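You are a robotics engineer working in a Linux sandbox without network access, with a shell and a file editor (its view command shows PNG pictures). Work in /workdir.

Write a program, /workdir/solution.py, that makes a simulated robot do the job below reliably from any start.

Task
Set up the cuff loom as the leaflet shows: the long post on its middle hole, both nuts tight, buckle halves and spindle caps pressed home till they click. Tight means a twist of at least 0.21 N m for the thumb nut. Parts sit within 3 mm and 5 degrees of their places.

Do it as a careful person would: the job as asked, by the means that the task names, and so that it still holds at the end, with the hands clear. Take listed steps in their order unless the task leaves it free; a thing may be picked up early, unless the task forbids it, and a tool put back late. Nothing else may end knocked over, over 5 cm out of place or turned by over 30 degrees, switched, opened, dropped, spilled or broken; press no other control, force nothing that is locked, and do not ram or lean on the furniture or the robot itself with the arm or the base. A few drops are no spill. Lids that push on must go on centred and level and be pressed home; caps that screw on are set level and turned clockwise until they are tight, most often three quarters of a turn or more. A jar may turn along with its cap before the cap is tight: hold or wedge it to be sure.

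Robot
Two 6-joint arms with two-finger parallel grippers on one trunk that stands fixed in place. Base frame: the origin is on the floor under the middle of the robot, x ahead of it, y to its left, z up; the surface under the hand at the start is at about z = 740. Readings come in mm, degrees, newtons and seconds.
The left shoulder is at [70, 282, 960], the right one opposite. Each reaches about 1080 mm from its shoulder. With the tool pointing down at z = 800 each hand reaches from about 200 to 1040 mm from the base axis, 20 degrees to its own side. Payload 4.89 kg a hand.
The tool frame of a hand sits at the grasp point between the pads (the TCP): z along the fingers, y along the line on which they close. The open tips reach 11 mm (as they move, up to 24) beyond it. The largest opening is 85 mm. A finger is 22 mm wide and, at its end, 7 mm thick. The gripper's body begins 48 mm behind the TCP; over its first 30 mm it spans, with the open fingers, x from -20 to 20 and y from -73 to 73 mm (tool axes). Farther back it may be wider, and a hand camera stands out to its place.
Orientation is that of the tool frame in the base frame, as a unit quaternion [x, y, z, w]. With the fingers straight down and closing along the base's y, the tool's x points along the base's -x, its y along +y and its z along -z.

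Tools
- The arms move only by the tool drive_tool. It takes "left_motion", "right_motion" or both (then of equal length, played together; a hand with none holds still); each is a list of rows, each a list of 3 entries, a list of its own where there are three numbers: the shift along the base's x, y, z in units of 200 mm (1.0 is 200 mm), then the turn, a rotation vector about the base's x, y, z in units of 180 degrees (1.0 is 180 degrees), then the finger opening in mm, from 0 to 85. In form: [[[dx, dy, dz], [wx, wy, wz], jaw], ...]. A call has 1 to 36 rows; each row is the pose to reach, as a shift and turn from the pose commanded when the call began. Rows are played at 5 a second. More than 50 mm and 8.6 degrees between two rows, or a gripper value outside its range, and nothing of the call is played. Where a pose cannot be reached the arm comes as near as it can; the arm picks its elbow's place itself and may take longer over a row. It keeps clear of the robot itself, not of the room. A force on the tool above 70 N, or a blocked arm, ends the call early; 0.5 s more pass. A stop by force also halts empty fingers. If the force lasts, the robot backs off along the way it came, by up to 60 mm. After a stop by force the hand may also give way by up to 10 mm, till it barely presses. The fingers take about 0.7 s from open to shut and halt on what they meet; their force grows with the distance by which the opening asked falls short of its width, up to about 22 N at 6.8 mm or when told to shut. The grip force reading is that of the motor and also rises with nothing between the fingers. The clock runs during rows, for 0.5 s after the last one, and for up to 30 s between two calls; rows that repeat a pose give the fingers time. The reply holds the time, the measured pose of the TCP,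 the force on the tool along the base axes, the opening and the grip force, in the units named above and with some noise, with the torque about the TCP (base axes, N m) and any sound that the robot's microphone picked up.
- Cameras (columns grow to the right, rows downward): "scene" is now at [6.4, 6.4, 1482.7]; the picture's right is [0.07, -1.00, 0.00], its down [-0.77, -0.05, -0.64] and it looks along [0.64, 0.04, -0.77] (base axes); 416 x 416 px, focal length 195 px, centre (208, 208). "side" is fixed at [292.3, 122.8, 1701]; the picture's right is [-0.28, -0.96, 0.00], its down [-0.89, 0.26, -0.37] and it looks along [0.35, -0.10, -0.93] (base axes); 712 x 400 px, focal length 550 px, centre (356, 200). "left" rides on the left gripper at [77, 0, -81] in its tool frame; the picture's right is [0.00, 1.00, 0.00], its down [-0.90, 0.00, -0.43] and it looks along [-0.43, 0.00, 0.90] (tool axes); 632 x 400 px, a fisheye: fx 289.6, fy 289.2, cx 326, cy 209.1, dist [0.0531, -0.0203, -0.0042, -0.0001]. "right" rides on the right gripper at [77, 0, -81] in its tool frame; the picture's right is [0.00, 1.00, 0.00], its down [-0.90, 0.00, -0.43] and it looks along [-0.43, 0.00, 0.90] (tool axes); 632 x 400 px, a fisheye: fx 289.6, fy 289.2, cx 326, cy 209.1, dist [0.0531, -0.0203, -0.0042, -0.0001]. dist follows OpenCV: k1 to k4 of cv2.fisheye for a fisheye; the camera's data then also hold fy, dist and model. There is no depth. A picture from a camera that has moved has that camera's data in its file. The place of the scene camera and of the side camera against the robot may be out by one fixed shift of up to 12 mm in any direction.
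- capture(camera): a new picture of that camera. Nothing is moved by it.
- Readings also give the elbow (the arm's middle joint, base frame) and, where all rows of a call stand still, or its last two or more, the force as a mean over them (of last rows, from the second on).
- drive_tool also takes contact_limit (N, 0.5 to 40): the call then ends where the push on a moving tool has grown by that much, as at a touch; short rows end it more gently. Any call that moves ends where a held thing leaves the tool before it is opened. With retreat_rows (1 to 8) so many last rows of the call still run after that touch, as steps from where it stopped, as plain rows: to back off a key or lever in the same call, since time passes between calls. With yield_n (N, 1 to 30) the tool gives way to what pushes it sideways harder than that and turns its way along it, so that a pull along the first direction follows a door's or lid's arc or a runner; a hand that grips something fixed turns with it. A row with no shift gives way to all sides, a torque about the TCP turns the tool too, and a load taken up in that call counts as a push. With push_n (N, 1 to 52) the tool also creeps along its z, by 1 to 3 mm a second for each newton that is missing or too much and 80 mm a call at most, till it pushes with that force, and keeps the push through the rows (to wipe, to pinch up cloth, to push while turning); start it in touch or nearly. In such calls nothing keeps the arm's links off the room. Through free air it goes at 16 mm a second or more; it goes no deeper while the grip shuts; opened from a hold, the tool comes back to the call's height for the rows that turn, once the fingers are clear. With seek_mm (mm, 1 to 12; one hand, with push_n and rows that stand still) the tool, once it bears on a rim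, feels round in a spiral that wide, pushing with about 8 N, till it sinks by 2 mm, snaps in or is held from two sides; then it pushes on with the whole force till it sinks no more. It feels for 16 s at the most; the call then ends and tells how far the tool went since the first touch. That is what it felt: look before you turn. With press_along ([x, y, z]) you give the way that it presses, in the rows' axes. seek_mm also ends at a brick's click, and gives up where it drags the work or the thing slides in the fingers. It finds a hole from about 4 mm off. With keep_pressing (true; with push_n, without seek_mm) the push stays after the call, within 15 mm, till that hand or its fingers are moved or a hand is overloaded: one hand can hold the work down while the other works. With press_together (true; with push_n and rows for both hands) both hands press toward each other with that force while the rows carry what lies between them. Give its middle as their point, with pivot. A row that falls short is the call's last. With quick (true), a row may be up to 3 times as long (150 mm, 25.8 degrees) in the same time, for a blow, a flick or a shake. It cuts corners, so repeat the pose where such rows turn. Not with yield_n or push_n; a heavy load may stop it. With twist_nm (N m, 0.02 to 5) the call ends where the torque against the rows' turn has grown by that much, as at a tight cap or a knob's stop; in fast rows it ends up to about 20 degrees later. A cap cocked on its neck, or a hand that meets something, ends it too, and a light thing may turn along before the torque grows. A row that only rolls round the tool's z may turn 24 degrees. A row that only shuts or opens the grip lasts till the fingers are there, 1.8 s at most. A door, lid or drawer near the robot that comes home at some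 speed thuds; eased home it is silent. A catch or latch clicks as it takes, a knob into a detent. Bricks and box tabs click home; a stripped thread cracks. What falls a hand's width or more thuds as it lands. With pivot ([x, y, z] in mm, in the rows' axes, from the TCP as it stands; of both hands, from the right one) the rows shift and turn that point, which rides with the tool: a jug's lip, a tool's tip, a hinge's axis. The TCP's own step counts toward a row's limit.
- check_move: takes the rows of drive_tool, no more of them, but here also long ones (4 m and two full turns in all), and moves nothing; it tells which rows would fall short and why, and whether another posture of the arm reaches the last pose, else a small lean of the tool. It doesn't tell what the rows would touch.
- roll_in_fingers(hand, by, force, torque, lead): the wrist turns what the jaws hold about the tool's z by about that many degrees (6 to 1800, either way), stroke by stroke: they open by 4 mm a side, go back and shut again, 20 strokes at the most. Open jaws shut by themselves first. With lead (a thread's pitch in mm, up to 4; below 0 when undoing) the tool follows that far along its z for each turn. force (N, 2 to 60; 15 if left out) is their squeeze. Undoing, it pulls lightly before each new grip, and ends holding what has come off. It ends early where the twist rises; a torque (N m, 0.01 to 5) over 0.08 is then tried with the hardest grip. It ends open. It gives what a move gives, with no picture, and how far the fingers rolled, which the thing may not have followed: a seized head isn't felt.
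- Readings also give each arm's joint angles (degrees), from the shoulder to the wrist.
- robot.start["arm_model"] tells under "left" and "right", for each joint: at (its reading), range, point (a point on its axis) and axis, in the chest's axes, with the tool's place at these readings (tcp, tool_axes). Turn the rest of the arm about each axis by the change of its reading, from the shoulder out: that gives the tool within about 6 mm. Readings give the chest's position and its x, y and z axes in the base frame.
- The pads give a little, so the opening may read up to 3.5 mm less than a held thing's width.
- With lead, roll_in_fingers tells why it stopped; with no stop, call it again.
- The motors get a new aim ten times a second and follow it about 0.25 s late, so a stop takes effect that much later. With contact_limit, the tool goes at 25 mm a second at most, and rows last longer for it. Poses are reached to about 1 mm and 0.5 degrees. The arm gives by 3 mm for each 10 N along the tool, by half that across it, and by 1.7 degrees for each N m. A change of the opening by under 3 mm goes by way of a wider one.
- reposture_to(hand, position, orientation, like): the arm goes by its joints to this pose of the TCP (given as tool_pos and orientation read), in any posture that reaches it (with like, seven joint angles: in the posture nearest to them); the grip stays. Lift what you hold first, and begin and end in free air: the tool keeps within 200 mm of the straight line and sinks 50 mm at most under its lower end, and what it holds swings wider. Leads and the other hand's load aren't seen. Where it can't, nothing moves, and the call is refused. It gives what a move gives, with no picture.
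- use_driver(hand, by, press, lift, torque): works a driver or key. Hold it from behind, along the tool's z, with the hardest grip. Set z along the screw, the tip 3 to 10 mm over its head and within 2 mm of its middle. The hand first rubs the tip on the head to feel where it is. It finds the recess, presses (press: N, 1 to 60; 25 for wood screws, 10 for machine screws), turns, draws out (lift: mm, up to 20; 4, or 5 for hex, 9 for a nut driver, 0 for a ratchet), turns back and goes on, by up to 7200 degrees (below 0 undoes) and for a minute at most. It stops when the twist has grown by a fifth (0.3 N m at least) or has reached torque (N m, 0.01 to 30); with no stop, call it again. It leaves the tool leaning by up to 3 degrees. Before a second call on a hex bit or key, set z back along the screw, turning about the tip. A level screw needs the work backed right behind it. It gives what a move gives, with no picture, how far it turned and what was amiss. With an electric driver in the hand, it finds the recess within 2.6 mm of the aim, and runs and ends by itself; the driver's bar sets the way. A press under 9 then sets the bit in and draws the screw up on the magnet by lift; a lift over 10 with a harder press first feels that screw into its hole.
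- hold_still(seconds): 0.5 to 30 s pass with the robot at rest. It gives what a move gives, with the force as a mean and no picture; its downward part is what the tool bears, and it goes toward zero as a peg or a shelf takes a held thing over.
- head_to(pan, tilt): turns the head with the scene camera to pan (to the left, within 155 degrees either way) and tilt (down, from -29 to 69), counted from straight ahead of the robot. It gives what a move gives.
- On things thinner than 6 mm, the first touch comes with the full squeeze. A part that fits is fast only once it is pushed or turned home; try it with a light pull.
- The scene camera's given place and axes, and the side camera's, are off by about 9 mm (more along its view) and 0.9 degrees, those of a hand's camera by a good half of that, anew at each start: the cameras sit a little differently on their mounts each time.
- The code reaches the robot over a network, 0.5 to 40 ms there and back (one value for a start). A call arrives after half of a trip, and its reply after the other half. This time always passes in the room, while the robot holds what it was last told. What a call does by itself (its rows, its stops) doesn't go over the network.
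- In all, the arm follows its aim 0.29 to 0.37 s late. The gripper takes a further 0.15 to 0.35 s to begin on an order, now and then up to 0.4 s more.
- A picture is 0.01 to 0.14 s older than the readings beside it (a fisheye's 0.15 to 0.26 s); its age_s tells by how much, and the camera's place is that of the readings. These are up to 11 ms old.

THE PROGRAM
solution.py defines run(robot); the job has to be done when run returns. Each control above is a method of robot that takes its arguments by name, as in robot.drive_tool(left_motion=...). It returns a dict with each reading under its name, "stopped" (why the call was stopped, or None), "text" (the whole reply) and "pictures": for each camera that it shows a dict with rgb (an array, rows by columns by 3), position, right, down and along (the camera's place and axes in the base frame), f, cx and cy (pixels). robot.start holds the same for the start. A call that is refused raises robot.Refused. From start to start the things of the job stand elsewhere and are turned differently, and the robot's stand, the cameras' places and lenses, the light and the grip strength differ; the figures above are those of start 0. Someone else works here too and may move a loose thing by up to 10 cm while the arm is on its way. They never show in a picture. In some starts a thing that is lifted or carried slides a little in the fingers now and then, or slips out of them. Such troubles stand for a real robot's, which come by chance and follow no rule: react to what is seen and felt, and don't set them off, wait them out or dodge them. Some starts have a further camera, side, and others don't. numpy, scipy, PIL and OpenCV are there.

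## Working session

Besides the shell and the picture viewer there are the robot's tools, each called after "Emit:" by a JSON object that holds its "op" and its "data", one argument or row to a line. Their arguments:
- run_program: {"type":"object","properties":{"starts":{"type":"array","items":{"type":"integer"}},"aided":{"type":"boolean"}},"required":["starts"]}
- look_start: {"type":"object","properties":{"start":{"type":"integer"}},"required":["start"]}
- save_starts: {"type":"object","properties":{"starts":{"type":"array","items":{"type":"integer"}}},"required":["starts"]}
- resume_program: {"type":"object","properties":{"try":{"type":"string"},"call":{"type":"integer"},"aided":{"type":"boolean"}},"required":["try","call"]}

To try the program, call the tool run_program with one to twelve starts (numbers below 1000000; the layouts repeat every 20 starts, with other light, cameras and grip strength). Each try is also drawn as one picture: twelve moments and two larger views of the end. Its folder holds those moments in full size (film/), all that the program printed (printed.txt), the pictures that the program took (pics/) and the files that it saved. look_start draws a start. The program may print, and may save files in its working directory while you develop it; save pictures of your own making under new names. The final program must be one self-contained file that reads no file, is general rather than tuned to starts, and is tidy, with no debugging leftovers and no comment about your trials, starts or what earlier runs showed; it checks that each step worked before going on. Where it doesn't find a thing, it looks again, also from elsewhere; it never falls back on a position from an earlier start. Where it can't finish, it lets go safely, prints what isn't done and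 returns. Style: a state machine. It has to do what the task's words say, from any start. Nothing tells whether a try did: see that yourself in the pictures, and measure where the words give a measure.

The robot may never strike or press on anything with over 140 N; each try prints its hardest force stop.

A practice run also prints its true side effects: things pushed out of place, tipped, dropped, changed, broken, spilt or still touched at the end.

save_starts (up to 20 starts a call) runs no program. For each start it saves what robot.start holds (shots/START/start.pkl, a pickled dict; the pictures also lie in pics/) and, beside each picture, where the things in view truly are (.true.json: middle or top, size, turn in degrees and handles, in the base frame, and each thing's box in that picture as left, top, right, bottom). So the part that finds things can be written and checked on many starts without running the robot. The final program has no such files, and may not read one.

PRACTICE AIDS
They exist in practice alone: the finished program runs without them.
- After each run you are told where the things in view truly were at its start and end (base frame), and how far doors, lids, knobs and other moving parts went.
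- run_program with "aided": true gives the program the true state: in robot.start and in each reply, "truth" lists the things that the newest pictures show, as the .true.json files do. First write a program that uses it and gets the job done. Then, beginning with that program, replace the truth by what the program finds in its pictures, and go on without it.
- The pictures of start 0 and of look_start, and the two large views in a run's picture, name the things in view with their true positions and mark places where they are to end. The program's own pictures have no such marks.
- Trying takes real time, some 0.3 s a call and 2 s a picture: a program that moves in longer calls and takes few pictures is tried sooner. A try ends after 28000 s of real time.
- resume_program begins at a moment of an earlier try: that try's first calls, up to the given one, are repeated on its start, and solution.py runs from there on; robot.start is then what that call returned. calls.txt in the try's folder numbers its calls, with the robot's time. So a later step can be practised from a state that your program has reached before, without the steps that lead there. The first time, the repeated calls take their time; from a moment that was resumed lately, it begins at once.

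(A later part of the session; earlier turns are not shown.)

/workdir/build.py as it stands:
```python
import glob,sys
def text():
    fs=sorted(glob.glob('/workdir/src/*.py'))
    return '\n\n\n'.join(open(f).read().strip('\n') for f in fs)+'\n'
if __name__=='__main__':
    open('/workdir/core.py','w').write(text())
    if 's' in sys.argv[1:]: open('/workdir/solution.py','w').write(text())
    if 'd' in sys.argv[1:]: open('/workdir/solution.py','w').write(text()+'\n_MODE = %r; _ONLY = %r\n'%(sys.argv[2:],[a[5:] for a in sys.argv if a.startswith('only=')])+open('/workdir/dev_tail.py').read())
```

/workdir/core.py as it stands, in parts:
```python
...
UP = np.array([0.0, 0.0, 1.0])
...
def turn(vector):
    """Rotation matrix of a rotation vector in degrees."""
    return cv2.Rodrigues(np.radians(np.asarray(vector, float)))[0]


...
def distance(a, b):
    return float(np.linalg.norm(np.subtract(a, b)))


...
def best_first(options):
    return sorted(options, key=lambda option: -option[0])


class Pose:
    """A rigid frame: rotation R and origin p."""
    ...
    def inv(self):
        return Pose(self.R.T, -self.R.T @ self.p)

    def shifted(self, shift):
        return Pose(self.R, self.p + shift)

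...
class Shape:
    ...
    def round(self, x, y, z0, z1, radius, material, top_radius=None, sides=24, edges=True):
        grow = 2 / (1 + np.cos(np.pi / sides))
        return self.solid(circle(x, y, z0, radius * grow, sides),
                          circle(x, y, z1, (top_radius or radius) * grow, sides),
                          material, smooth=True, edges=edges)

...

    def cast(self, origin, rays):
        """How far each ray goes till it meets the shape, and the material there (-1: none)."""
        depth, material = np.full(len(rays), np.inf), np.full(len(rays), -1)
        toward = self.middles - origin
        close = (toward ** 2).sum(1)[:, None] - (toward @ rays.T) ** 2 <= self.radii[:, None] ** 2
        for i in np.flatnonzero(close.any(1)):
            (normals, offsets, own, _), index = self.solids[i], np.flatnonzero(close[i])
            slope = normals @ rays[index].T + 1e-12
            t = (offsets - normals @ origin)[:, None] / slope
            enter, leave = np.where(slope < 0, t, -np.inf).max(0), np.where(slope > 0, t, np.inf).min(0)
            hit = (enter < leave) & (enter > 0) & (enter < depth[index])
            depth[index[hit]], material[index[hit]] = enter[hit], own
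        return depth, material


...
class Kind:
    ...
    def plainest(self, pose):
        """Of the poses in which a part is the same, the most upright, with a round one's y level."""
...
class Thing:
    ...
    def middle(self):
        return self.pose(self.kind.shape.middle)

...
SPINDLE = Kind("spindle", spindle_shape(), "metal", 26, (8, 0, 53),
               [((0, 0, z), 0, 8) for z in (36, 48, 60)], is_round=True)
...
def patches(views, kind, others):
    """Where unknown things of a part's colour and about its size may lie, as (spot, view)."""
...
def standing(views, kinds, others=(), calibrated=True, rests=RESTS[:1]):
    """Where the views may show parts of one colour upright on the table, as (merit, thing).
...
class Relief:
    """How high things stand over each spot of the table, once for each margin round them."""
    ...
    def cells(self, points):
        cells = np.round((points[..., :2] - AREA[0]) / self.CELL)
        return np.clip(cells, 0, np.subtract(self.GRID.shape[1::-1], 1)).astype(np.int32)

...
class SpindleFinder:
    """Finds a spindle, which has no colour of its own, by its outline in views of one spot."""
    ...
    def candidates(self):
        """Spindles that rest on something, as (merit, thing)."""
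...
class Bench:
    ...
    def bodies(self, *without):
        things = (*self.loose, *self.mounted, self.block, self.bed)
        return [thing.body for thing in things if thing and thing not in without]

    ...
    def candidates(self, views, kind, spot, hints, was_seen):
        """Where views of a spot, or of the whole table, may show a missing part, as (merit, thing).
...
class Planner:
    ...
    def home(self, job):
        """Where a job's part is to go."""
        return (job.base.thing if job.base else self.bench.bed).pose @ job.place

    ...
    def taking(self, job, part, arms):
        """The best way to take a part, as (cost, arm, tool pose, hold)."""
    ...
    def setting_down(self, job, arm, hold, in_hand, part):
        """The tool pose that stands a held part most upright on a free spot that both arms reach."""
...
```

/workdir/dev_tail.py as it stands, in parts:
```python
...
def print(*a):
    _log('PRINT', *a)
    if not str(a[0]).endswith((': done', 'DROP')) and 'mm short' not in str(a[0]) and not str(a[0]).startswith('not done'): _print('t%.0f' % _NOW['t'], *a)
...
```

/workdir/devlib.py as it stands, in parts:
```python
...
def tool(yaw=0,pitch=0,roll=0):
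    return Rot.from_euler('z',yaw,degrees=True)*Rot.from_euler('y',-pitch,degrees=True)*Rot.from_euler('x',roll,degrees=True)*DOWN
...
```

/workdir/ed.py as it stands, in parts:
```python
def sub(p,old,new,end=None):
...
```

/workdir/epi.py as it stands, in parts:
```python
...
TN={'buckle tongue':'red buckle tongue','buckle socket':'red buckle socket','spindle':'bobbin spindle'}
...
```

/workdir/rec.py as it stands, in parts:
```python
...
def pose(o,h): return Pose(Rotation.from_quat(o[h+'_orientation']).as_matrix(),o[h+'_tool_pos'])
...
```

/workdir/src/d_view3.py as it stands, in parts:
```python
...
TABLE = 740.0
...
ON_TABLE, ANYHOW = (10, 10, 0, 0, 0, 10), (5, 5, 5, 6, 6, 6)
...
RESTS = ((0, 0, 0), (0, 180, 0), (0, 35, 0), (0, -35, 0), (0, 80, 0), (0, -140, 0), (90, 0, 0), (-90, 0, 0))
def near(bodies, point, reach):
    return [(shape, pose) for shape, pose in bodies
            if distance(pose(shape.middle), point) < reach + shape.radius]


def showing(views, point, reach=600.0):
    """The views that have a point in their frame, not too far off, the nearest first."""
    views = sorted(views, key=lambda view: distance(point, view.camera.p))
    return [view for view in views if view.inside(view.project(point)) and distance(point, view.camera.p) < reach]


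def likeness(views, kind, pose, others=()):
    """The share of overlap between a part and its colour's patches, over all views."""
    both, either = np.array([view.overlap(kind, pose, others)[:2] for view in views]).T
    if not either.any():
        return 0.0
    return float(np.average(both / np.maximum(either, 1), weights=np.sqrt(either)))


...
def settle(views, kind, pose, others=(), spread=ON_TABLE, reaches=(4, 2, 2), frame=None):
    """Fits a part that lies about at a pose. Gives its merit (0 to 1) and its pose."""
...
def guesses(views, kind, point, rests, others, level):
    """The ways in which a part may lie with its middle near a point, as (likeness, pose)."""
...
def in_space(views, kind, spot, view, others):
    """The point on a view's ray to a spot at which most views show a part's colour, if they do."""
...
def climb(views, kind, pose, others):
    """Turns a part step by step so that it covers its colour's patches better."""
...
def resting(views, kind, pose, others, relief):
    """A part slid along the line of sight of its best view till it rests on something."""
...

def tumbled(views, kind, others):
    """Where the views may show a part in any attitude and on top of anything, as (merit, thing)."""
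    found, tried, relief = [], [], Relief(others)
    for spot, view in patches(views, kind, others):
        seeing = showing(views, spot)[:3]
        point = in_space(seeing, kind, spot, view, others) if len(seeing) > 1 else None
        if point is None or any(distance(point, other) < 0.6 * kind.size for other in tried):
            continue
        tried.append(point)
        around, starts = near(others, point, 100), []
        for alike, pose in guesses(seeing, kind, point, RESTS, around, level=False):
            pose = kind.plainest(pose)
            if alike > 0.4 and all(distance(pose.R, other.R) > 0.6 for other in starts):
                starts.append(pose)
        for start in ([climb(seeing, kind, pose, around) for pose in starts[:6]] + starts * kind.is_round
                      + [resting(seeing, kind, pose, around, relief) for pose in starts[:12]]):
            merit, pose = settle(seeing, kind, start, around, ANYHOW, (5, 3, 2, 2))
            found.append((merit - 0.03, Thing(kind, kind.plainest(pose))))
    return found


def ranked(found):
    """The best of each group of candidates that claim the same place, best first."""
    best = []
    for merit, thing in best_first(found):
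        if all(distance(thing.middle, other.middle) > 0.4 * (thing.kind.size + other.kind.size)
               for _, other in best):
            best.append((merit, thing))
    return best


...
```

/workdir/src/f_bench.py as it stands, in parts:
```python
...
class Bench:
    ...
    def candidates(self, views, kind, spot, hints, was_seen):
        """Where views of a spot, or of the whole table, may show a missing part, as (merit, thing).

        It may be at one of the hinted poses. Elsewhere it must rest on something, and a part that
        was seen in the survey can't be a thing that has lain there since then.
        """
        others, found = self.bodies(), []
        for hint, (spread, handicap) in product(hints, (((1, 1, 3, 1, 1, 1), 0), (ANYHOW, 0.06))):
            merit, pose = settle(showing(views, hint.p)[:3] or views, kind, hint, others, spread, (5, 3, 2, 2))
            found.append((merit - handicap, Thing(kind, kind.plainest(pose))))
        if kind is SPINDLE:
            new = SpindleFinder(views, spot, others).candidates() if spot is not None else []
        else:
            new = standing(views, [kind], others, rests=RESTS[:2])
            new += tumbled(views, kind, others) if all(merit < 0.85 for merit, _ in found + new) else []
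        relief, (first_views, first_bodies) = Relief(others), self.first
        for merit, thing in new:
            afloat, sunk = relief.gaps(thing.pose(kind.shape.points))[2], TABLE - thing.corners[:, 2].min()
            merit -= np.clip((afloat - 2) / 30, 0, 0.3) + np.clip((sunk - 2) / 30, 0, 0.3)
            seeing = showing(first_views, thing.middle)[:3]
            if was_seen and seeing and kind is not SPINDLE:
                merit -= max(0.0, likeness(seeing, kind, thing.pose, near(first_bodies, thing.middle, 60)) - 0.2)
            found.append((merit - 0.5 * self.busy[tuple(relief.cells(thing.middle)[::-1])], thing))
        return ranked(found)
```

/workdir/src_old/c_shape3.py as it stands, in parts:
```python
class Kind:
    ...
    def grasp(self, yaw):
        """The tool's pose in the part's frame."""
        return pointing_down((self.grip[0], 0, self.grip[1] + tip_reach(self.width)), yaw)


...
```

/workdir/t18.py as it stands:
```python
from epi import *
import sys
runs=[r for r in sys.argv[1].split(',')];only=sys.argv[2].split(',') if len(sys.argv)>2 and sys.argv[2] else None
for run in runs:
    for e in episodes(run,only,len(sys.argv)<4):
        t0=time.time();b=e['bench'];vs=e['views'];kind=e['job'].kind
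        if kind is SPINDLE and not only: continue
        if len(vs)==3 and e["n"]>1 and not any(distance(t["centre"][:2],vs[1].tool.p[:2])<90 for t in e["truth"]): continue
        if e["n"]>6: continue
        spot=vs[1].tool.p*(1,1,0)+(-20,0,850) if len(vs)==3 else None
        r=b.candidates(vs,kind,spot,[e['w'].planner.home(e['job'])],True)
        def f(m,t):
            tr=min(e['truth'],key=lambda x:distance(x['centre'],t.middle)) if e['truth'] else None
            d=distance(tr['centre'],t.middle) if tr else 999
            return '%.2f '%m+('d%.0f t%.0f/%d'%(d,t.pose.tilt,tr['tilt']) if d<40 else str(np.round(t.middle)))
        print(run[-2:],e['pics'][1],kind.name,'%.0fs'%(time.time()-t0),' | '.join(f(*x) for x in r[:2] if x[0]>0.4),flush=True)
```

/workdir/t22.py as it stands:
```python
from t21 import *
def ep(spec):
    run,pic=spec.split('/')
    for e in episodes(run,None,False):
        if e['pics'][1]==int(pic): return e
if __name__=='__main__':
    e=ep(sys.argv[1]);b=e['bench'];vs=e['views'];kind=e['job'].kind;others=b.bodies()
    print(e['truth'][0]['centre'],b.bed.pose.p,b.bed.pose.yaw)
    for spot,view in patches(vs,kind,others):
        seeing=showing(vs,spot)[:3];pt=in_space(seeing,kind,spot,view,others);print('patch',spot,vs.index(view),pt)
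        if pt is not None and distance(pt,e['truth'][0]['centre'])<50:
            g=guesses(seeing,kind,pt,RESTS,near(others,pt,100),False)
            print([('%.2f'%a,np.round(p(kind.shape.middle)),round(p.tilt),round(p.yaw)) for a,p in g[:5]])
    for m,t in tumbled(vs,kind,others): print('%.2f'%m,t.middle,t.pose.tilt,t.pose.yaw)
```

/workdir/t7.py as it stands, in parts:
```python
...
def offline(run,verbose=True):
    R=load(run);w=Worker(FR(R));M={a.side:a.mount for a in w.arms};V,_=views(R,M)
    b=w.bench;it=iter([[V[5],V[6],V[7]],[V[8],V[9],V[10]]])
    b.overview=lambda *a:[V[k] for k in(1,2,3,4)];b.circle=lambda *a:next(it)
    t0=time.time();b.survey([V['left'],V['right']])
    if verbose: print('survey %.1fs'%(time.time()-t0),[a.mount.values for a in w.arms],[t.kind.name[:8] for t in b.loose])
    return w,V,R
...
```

```bash
cd /workdir && cat > t27.py <<'E'
from t22 import *
import cProfile,pstats
for spec in sys.argv[1:]:
    e=ep(spec);b=e['bench'];vs=e['views'];kind=e['job'].kind;others=b.bodies()
    spot=vs[1].tool.p*(1,1,0)+(-20,0,850) if len(vs)==3 else None
    P=patches(vs,kind,others);print(spec,len(P),'patches',[(t['centre'],t['tilt']) for t in e['truth']])
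    pr=cProfile.Profile();pr.enable()
    r=b.candidates(vs,kind,spot,[e['w'].planner.home(e['job'])],True)
    pr.disable()
    print([('%.2f'%m,np.round(t.middle),round(t.pose.tilt)) for m,t in r[:5]])
    pstats.Stats(pr).sort_stats('cumtime').print_stats(16)
E
timeout 550 python3 t27.py 021_start63/62 2>&1 | cut -c1-200
```

```text
021_start63/62 109 patches [([584.0, 37.0, 767.0], 0)]
[('0.81', array([584.,  37., 763.]), 179), ('0.62', array([582.,  36., 780.]), 35), ('0.36', array([576., 151., 749.]), 0), ('0.36', array([577.,  29., 806.]), 35), ('0.33', array([630.,  30., 749.]),
         21464439 function calls (21463785 primitive calls) in 76.490 seconds

   Ordered by: cumulative time
   List reduced from 221 to 16 due to restriction <16>

   ncalls  tottime  percall  cumtime  percall filename:lineno(function)
        1    0.013    0.013   76.490   76.490 /workdir/core.py:1382(candidates)
        1    0.012    0.012   72.769   72.769 /workdir/core.py:901(tumbled)
    33898    4.312    0.000   41.996    0.001 /workdir/core.py:625(overlap)
     3954    0.530    0.000   30.536    0.008 /workdir/core.py:803(centred)
      393    0.006    0.000   28.122    0.072 /workdir/core.py:816(settle)
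      393    0.063    0.000   26.358    0.067 /workdir/core.py:750(fit)
       43    0.029    0.001   21.819    0.507 /workdir/core.py:881(climb)
     4521    1.396    0.000   21.234    0.005 /workdir/core.py:661(__init__)
      121    0.049    0.000   20.525    0.170 /workdir/core.py:828(guesses)
     4576    0.166    0.000   16.244    0.004 /workdir/core.py:779(likeness)
    83531    2.307    0.000   15.136    0.000 /workdir/core.py:617(draw)
   161696    0.585    0.000   10.753    0.000 /workdir/core.py:545(project)
    68991    0.450    0.000   10.546    0.000 /workdir/core.py:573(cast)
    73512    6.055    0.000    9.635    0.000 /workdir/core.py:227(cast)
     9177    0.495    0.000    7.971    0.001 /workdir/core.py:576(first_met)
   192840    4.738    0.000    7.240    0.000 /workdir/core.py:538(pixels)
```

```bash
cd /workdir && cat ed.py && python3 - <<'E'
from ed import sub
sub('c_shape','''    def cast(self, origin, rays):''','''    def depth(self, points):
        """How far the deepest of some points lies inside the shape; below 0 if all are outside."""
        return max((offsets - points @ normals.T).min(1).max() for normals, offsets, _, _ in self.solids)

    def cast(self, origin, rays):''')
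sub('d_view3','''def tumbled(views, kind, others):''','''def tumbled(views, kind, others):
    """Where the views may show a part in any attitude and on top of anything, as (merit, thing)."""
    places, found, relief = [], [], Relief(others)
    for spot, view in patches(views, kind, others):
        seeing = showing(views, spot)[:3]
        point = in_space(seeing, kind, spot, view, others) if len(seeing) > 1 else None
        if point is not None and all(distance(point, other) > 0.6 * kind.size for _, other, _ in places):
            alike = guesses(seeing, kind, point, RESTS[:1], near(others, point, 100), level=False)[0][0]
            places.append((alike, point, seeing))
    for _, point, seeing in best_first(places)[:3]:
        around, starts = near(others, point, 100), []
        for alike, pose in guesses(seeing, kind, point, RESTS, around, level=False):
            pose = kind.plainest(pose)
            if alike > 0.4 and all(distance(pose.R, other.R) > 0.6 for other in starts):
                starts.append(pose)
        for start in ([climb(seeing, kind, pose, around) for pose in starts[:6]] + starts * kind.is_round
                      + [resting(seeing, kind, pose, around, relief) for pose in starts[:12]]):
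            merit, pose = settle(seeing, kind, start, around, ANYHOW, (5, 3, 2, 2))
            found.append((merit - 0.03, Thing(kind, kind.plainest(pose))))
    return found


''',end='def ranked(found)')
sub('f_bench','''        relief, (first_views, first_bodies) = Relief(others), self.first''','''        first_views, first_bodies = self.first
        for merit, thing in new:
            points = thing.pose(kind.shape.points)
            sunk = max(TABLE - points[:, 2].min(), *(shape.depth(pose.inv()(points)) for shape, pose in others))
            merit -= np.clip((abs(sunk) - 1.5) / 20, 0, 0.3)
            seeing = showing(first_views, thing.middle)[:3]
            if was_seen and seeing and kind is not SPINDLE:
                merit -= max(0.0, likeness(seeing, kind, thing.pose, near(first_bodies, thing.middle, 60)) - 0.2)
            found.append((merit - 0.5 * self.busy[tuple(self.clutter.cells(thing.middle)[::-1])], thing))
''',end='        return ranked(found)')
E
python3 build.py; sed -n '/def candidates(self, views/,$p' src/f_bench.py; sed -n '/^def tumbled/,/^def edge_map/p' src/d_view3.py
```

```text
def sub(p,old,new,end=None):
    p=p if '/' in p or p.endswith('.py') else f'/workdir/src/{p}.py'
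    s=open(p).read()
    assert old in s,(p,old)
    if end is not None:
        i=s.index(old);j=s.index(end,i);s=s[:i]+new+s[j:]
    else: s=s.replace(old,new,1)
    open(p,'w').write(s)
    def candidates(self, views, kind, spot, hints, was_seen):
        """Where views of a spot, or of the whole table, may show a missing part, as (merit, thing).

        It may be at one of the hinted poses. Elsewhere it must rest on something, and a part that
        was seen in the survey can't be a thing that has lain there since then.
        """
        others, found = self.bodies(), []
        for hint, (spread, handicap) in product(hints, (((1, 1, 3, 1, 1, 1), 0), (ANYHOW, 0.06))):
            merit, pose = settle(showing(views, hint.p)[:3] or views, kind, hint, others, spread, (5, 3, 2, 2))
            found.append((merit - handicap, Thing(kind, kind.plainest(pose))))
        if kind is SPINDLE:
            new = SpindleFinder(views, spot, others).candidates() if spot is not None else []
        else:
            new = standing(views, [kind], others, rests=RESTS[:2])
            new += tumbled(views, kind, others) if all(merit < 0.85 for merit, _ in found + new) else []
        first_views, first_bodies = self.first
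        for merit, thing in new:
            points = thing.pose(kind.shape.points)
            sunk = max(TABLE - points[:, 2].min(), *(shape.depth(pose.inv()(points)) for shape, pose in others))
            merit -= np.clip((abs(sunk) - 1.5) / 20, 0, 0.3)
            seeing = showing(first_views, thing.middle)[:3]
            if was_seen and seeing and kind is not SPINDLE:
                merit -= max(0.0, likeness(seeing, kind, thing.pose, near(first_bodies, thing.middle, 60)) - 0.2)
            found.append((merit - 0.5 * self.busy[tuple(self.clutter.cells(thing.middle)[::-1])], thing))
        return ranked(found)
def tumbled(views, kind, others):
    """Where the views may show a part in any attitude and on top of anything, as (merit, thing)."""
    places, found, relief = [], [], Relief(others)
    for spot, view in patches(views, kind, others):
        seeing = showing(views, spot)[:3]
        point = in_space(seeing, kind, spot, view, others) if len(seeing) > 1 else None
        if point is not None and all(distance(point, other) > 0.6 * kind.size for _, other, _ in places):
            alike = guesses(seeing, kind, point, RESTS[:1], near(others, point, 100), level=False)[0][0]
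            places.append((alike, point, seeing))
    for _, point, seeing in best_first(places)[:3]:
        around, starts = near(others, point, 100), []
        for alike, pose in guesses(seeing, kind, point, RESTS, around, level=False):
            pose = kind.plainest(pose)
            if alike > 0.4 and all(distance(pose.R, other.R) > 0.6 for other in starts):
                starts.append(pose)
        for start in ([climb(seeing, kind, pose, around) for pose in starts[:6]] + starts * kind.is_round
                      + [resting(seeing, kind, pose, around, relief) for pose in starts[:12]]):
            merit, pose = settle(seeing, kind, start, around, ANYHOW, (5, 3, 2, 2))
            found.append((merit - 0.03, Thing(kind, kind.plainest(pose))))
    return found


def ranked(found):
    """The best of each group of candidates that claim the same place, best first."""
    best = []
    for merit, thing in best_first(found):
        if all(distance(thing.middle, other.middle) > 0.4 * (thing.kind.size + other.kind.size)
               for _, other in best):
            best.append((merit, thing))
    return best


def edge_map(views, low, high, z, step, faint=20.0):
```

```bash
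cd /workdir && python3 - <<'E'
from ed import sub
sub('d_view3','def tumbled(views, kind, others):','def tumbled(views, kind, others, doubt):')
sub('d_view3','''            alike = guesses(seeing, kind, point, RESTS[:1], near(others, point, 100), level=False)[0][0]
            places.append((alike, point, seeing))''','''            alike, pose = guesses(seeing, kind, point, RESTS[:1], near(others, point, 100), level=False)[0]
            places.append((alike - doubt(Thing(kind, pose)), point, seeing))''')
sub('f_bench','''    def candidates(self, views, kind, spot, hints, was_seen):''','''    def candidates(self, views, kind, spot, hints, was_seen):
        """Where views of a spot, or of the whole table, may show a missing part, as (merit, thing).

        It may be at one of the hinted poses. Elsewhere it must rest on something, and a part that
        was seen in the survey can't be a thing that has lain there since then.
        """
        def doubt(thing):
            seeing = showing(first_views, thing.middle)[:3] if was_seen and kind is not SPINDLE else []
            old = likeness(seeing, kind, thing.pose, near(first_bodies, thing.middle, 60)) if seeing else 0
            return max(0.0, old - 0.2) + 0.5 * self.busy[tuple(self.clutter.cells(thing.middle)[::-1])]

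        def add(candidates):
            for merit, thing in candidates:
                points = thing.pose(kind.shape.points)
                sunk = max(TABLE - points[:, 2].min(), *(shape.depth(pose.inv()(points)) for shape, pose in others))
                found.append((merit - np.clip((abs(sunk) - 1.5) / 20, 0, 0.3) - doubt(thing), thing))

        (first_views, first_bodies), others, found = self.first, self.bodies(), []
        for hint, (spread, handicap) in product(hints, (((1, 1, 3, 1, 1, 1), 0), (ANYHOW, 0.06))):
            merit, pose = settle(showing(views, hint.p)[:3] or views, kind, hint, others, spread, (5, 3, 2, 2))
            found.append((merit - handicap, Thing(kind, kind.plainest(pose))))
        if kind is not SPINDLE:
            add(standing(views, [kind], others, rests=RESTS[:2]))
            add(tumbled(views, kind, others, doubt) if all(merit < 0.85 for merit, _ in found) else ())
        elif spot is not None:
            add(SpindleFinder(views, spot, others).candidates())
''',end='        return ranked(found)')
E
python3 build.py; (timeout 560 python3 t18.py 021_start61,021_start63,021_start64,021_start66 cap all > tmp/o1.txt 2>&1 &) ; timeout 560 python3 t18.py 021_start65,021_start67,021_start60,021_start62 cap all > tmp/o2.txt 2>&1; sleep 5; cat tmp/o1.txt tmp/o2.txt
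```

```text
61 95 spindle cap 3s 0.85 d1 t0/0 | 0.57 [944. 269. 749.]
61 99 spindle cap 3s 0.95 d0 t0/0 | 0.62 [944. 269. 749.]
61 106 spindle cap 23s 0.81 d2 t85/88 | 0.52 [ 903. -587.  749.]
61 111 spindle cap 16s 0.83 d0 t84/88 | 0.52 [912. 110. 749.]
61 116 spindle cap 23s 0.88 d1 t92/90 | 0.57 [425. 256. 770.]
61 119 spindle cap 30s 0.69 d1 t78/90 | 0.42 [1018. -101.  749.]
61 123 spindle cap 39s 0.70 d1 t91/90 | 0.46 [ 916. -310.  749.]
61 127 spindle cap 25s 0.65 d1 t0/90 | 0.54 [893. 227. 749.]
63 62 spindle cap 48s 0.80 d1 t2/0
63 65 spindle cap 49s 0.83 d1 t1/0 | 0.62 [ 576. -440.  754.]
63 69 spindle cap 61s 0.78 d1 t4/0 | 0.56 d22 t34/0
65 89 spindle cap 43s 0.75 d2 t89/135 | 0.49 [633. -58. 771.]
65 92 spindle cap 38s 0.79 d2 t141/135 | 0.63 [1054.   57.  751.]
65 98 spindle cap 39s 0.82 d1 t123/135 | 0.44 [690.  26. 782.]
65 102 spindle cap 26s 0.83 d4 t0/135 | 0.46 [1062. -306.  749.]
67 92 spindle cap 32s 0.79 d2 t19/163 | 0.62 [544. 160. 769.]
67 95 spindle cap 23s 0.88 d2 t22/163
67 99 spindle cap 6s 
67 102 spindle cap 22s 0.45 [1044.  133.  749.]
67 133 spindle cap 57s 0.74 d0 t88/90 | 0.67 [291. -35. 749.]
67 165 spindle cap 42s 0.70 d3 t91/90 | 0.65 [290. -23. 749.]
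60 118 spindle cap 4s 0.87 d0 t0/0 | 0.61 [241. 367. 749.]
62 109 spindle cap 3s 0.93 d0 t0/0 | 0.47 [289. 577. 749.]
62 116 spindle cap 3s 0.94 d0 t0/0 | 0.42 [1047.  187.  749.]
```

```bash
cd /workdir && cat > t28.py <<'E'
from epi import *
for run in sys.argv[1:]:
    t0=time.time()
    try: w,V,R=offline(run,False)
    except Fault as e: print(run,e);continue
    b=w.bench;tr={}
    for k in (1,2,3,4,5,6,7,8,9,10):
        for t in V[k].truth or []: tr[(t['name'],tuple(np.round(t['centre'],-1)))]=t
    out=[]
    for t in b.loose:
        c=[x for x in tr.values() if x['name']==TN.get(t.kind.name,t.kind.name)]
        out.append('%s %.1f'%(t.kind.name.split()[-1][:4],min([distance(x['centre'][:2],t.middle[:2]) for x in c] or [99])))
    print(run,'%.0fs'%(time.time()-t0),len(b.loose),' '.join(out),flush=True)
E
(timeout 570 python3 t28.py 020_start54 020_start55 020_start56 020_start58 020_start59 021_start60 021_start61 021_start62 019_start48 > tmp/o1.txt 2>&1 &) ; timeout 570 python3 t28.py 021_start63 021_start64 021_start65 021_start66 021_start67 018_start44 018_start45 018_start46 018_start47 > tmp/o2.txt 2>&1; sleep 8; cat tmp/o1.txt tmp/o2.txt
```

```text
020_start54 111s 12 post 0.4 post 0.4 bobb 0.2 bobb 0.4 sock 0.4 tong 0.4 nut 0.3 nut 0.3 cap 0.6 cap 0.3 spin 0.3 spin 0.3
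020_start55 93s 12 post 0.5 post 0.5 bobb 0.3 bobb 0.4 sock 0.4 tong 1.2 nut 0.5 nut 1.3 cap 0.5 cap 0.1 spin 0.1 spin 0.0
020_start56 64s 12 post 0.6 post 0.1 bobb 0.2 bobb 0.7 sock 0.2 tong 0.2 nut 0.4 nut 0.8 cap 0.5 cap 0.3 spin 0.1 spin 0.4
020_start58 57s 12 post 0.4 post 0.6 bobb 1.1 bobb 0.5 sock 0.6 tong 0.3 nut 0.2 nut 0.8 cap 0.4 cap 0.4 spin 0.3 spin 0.4
020_start59 50s 12 post 0.2 post 0.1 bobb 0.1 bobb 0.6 sock 1.1 tong 0.9 nut 0.5 nut 0.4 cap 0.4 cap 0.4 spin 0.4 spin 0.4
021_start60 65s 12 post 0.2 post 0.6 bobb 1.1 bobb 0.7 sock 0.5 tong 0.4 nut 0.6 nut 0.7 cap 0.6 cap 0.4 spin 0.2 spin 0.3
021_start61 46s 12 post 0.2 post 0.4 bobb 0.5 bobb 0.3 tong 0.2 sock 1.5 nut 0.7 nut 0.3 cap 0.2 cap 0.2 spin 0.2 spin 0.1
021_start62 36s 12 post 0.3 post 0.8 bobb 0.2 bobb 0.4 tong 0.7 sock 0.1 nut 0.7 nut 0.1 cap 0.2 cap 1.1 spin 0.2 spin 0.3
019_start48 37s 12 post 0.4 post 0.3 bobb 0.4 bobb 0.7 sock 0.6 tong 0.6 nut 0.4 nut 0.9 cap 0.9 cap 0.7 spin 0.2 spin 0.2
021_start63 99s 12 post 0.8 post 0.9 bobb 0.2 bobb 0.2 sock 0.2 tong 0.4 nut 0.2 nut 0.3 cap 0.6 cap 0.1 spin 0.4 spin 0.5
021_start64 90s 12 post 0.4 post 0.2 bobb 0.1 bobb 0.4 tong 1.1 sock 0.7 nut 0.7 nut 0.7 cap 0.8 cap 0.4 spin 0.1 spin 0.1
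021_start65 60s 12 post 1.1 post 0.5 bobb 0.5 bobb 0.4 tong 0.3 sock 0.4 nut 0.8 nut 1.2 cap 0.6 cap 0.8 spin 0.3 spin 0.3
021_start66 71s 12 post 0.3 post 0.2 bobb 0.3 bobb 0.4 tong 0.3 sock 1.1 nut 0.3 nut 0.2 cap 0.6 cap 0.6 spin 0.3 spin 0.3
021_start67 57s 12 post 0.3 post 0.2 bobb 0.4 bobb 0.8 sock 0.4 tong 0.2 nut 0.8 nut 0.4 cap 0.4 cap 0.5 spin 0.2 spin 0.1
018_start44 66s 12 post 0.3 post 0.3 bobb 0.2 bobb 0.4 tong 0.7 sock 0.4 nut 0.6 nut 0.6 cap 0.2 cap 0.5 spin 0.1 spin 0.1
018_start45 42s 12 post 0.8 post 0.6 bobb 0.2 bobb 0.5 tong 0.3 sock 0.7 nut 0.0 nut 0.6 cap 1.4 cap 0.2 spin 0.7 spin 0.6
018_start46 38s 12 post 0.3 post 0.2 bobb 0.4 bobb 0.1 sock 1.0 tong 0.2 nut 0.2 nut 0.3 cap 0.8 cap 0.4 spin 0.2 spin 0.2
018_start47 36s 12 post 0.1 post 0.1 bobb 0.6 bobb 0.6 sock 0.4 tong 0.3 nut 0.7 nut 0.6 cap 0.5 cap 0.2 spin 0.4 spin 0.2
```

```bash
cd /workdir && cat > t29.py <<'E'
from t22 import *
def show(e,part):
    w=e['w'];b=e['bench'];job=e['job'];b.loose.append(part);t0=time.time()
    c,arm,tool,hold=w.planner.taking(job,part,w.arms)
    s='%s tilt %.0f: cost %.1f %s lean %.0f w%.0f/%.0f pen %.1f direct %s %.0fs'%(part.kind.name,part.pose.tilt,c,arm.side,180-tool.tilt,hold.width,hold.opening,hold.penalty,hold.direct,time.time()-t0)
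    b.loose.remove(part)
    if not hold.direct:
        t0=time.time();T=w.planner.setting_down(job,arm,hold,hold.grasp.inv(),part);P=T@hold.grasp.inv()
        s+=' | down at %s lean %.0f part tilt %.0f fall %.1f %.0fs'%(T.p.round(),180-T.tilt,part.kind.plainest(P).tilt,P(part.kind.shape.corners)[:,2].min()-TABLE,time.time()-t0)
    print(s,flush=True)
if sys.argv[1]=='real':
  for spec in sys.argv[2:]:
    e=ep(spec);b=e['bench'];vs=e['views'];kind=e['job'].kind
    spot=vs[1].tool.p*(1,1,0)+(-20,0,850)
    r=b.candidates(vs,kind,spot,[e['w'].planner.home(e['job'])],True)
    print(spec,'%.2f'%r[0][0],r[0][1].middle,[(t['centre'],t['tilt']) for t in e['truth']][:2]);show(e,r[0][1])
else:
    e=ep('021_start60/51');w=e['w'];b=e['bench']
    room=Relief(b.bodies()).heights[...,-1]
    for ji in (2,10,8,4,5,0,1):
        e['job']=job=w.jobs[ji];k=job.kind
        if job.base and not job.base.thing: job.base.thing=Thing(job.base.kind,w.planner.home(job.base))
        for rest in ((0,180,0),(0,90,0),(90,0,0),(0,-90,0)):
            P=Pose(turn([0,0,30])@turn(rest),(400,-330,0));P=P.shifted((TABLE-P(k.shape.corners)[:,2].min())*UP)
            show(e,Thing(k,k.plainest(P)))
E
(timeout 570 python3 t29.py synth > tmp/o1.txt 2>&1 &) ; timeout 570 python3 t29.py real 021_start60/51 021_start63/65 021_start65/89 021_start66/130 021_start67/161 021_start61/119 > tmp/o2.txt 2>&1; sleep 8; cat tmp/o1.txt tmp/o2.txt
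```

```text
thumb nut tilt 180: cost 82.5 right lean 40 w30/46 pen 60.3 direct False 23s | down at [320.   7. 762.] lean 60 part tilt 80 fall 3.5 0s
thumb nut tilt 90: cost 32.7 right lean 60 w30/46 pen 8.8 direct False 1s | down at [332.  -3. 767.] lean 18 part tilt 12 fall 4.3 1s
thumb nut tilt 90: cost 31.0 right lean 35 w30/46 pen 7.1 direct False 1s | down at [331.   8. 764.] lean 54 part tilt 1 fall 6.6 0s
thumb nut tilt 90: cost 33.9 left lean 35 w30/46 pen 7.1 direct False 2s | down at [331.  -8. 764.] lean 54 part tilt 1 fall 6.6 0s
spindle cap tilt 180: cost 79.1 right lean 40 w20/36 pen 56.8 direct False 8s | down at [325.  -8. 763.] lean 60 part tilt 80 fall 5.6 0s
spindle cap tilt 90: cost 33.5 right lean 60 w20/36 pen 9.7 direct False 1s | down at [329.  -4. 768.] lean 24 part tilt 6 fall 3.1 0s
spindle cap tilt 90: cost 32.5 right lean 35 w20/36 pen 8.6 direct False 1s | down at [328.  10. 767.] lean 39 part tilt 16 fall 4.3 0s
spindle cap tilt 90: cost 35.4 left lean 35 w20/36 pen 8.6 direct False 1s | down at [328. -10. 767.] lean 39 part tilt 16 fall 4.3 0s
orange bobbin tilt 0: cost 1.3 right lean 0 w52/68 pen 0.0 direct True 0s
orange bobbin tilt 90: cost 35.1 right lean 60 w45/61 pen 8.2 direct False 1s | down at [354.  -2. 773.] lean 30 part tilt 0 fall 0.0 0s
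orange bobbin tilt 90: cost 34.0 right lean 35 w45/61 pen 7.1 direct False 1s | down at [332.   7. 770.] lean 54 part tilt 1 fall 0.0 0s
orange bobbin tilt 90: cost 37.1 left lean 35 w45/61 pen 7.1 direct False 1s | down at [332.  -7. 770.] lean 54 part tilt 1 fall 0.0 0s
buckle tongue tilt 0: cost 3.1 right lean 0 w34/50 pen 0.0 direct True 0s
buckle tongue tilt 90: cost 32.1 right lean 60 w34/50 pen 8.2 direct False 0s | down at [338. -11. 766.] lean 15 part tilt 15 fall 1.8 0s
buckle tongue tilt 90: cost 31.0 right lean 35 w49/65 pen 7.1 direct False 0s | down at [332.  -0. 764.] lean 39 part tilt 16 fall 4.3 0s
buckle tongue tilt 90: cost 33.9 left lean 35 w34/50 pen 7.1 direct False 0s | down at [419.  24. 763.] lean 57 part tilt 2 fall 8.6 1s
buckle socket tilt 0: cost 2.1 right lean 0 w34/50 pen 0.0 direct True 0s
buckle socket tilt 90: cost 32.1 right lean 60 w34/50 pen 8.2 direct False 0s | down at [410. -12. 767.] lean 18 part tilt 12 fall 0.4 0s
buckle socket tilt 90: cost 31.3 right lean 60 w46/62 pen 8.2 direct False 0s | down at [341.  -3. 765.] lean 15 part tilt 15 fall 2.1 0s
buckle socket tilt 90: cost 33.9 left lean 35 w34/50 pen 7.1 direct False 1s | down at [335.  -6. 766.] lean 39 part tilt 16 fall 0.9 0s
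short post tilt 180: cost 73.5 left lean 60 w40/56 pen 46.3 direct False 1s | down at [335.  12. 771.] lean 60 part tilt 60 fall 0.0 0s
short post tilt 90: cost 32.1 right lean 60 w40/56 pen 8.2 direct False 1s | down at [383.  -5. 766.] lean 18 part tilt 12 fall 1.0 0s
short post tilt 90: cost 34.0 right lean 35 w17/33 pen 7.1 direct False 0s | down at [387. -44. 776.] lean 54 part tilt 1 fall -0.0 0s
short post tilt 90: cost 34.1 left lean 35 w40/56 pen 7.1 direct False 1s | down at [335.  12. 763.] lean 54 part tilt 1 fall 0.2 0s
long post tilt 180: cost 73.4 left lean 60 w40/56 pen 46.3 direct False 1s | down at [355.  50. 798.] lean 60 part tilt 60 fall 0.0 0s
long post tilt 90: cost 32.1 right lean 60 w40/56 pen 8.2 direct False 1s | down at [337. -18. 766.] lean 21 part tilt 9 fall 1.8 0s
long post tilt 90: cost 34.0 right lean 35 w17/33 pen 7.1 direct False 0s | down at [318.  31. 776.] lean 54 part tilt 1 fall -0.0 0s
long post tilt 90: cost 34.4 left lean 35 w40/56 pen 7.1 direct False 1s | down at [353.  61. 778.] lean 54 part tilt 1 fall 0.0 0s
021_start60/51 0.88 [ 629.28 -115.45  749.55] [([629.0, -116.0, 750.0], 35)]
thumb nut tilt 37: cost 63.4 right lean 20 w31/47 pen 37.5 direct False 28s | down at [411.  -2. 766.] lean 42 part tilt 19 fall 0.2 0s
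021_start63/65 0.83 [584.55  37.25 767.03] [([584.0, 37.0, 767.0], 0)]
spindle cap tilt 1: cost 95.0 left lean 6 w20/36 pen 6.1 direct False 68s | down at [334.   2. 769.] lean 6 part tilt 1 fall 0.0 0s
021_start65/89 0.75 [687.79 188.16 749.59] [([687.0, 188.0, 751.0], 135)]
spindle cap tilt 89: cost 104.4 left lean 0 w18/26 pen 66.0 direct False 12s | down at [344.  -0. 771.] lean 0 part tilt 89 fall 0.0 0s
Traceback (most recent call last):
  File "/workdir/t29.py", line 13, in <module>
    e=ep(spec);b=e['bench'];vs=e['views'];kind=e['job'].kind
                 ~^^^^^^^^^
TypeError: 'NoneType' object is not subscriptable
```

```bash
cd /workdir && python3 build.py d && rm -rf src_022 && cp -r src src_022 && df -h /workdir | tail -1
```

```text
/dev/vda        252G  4.8G   77G   6% /
```

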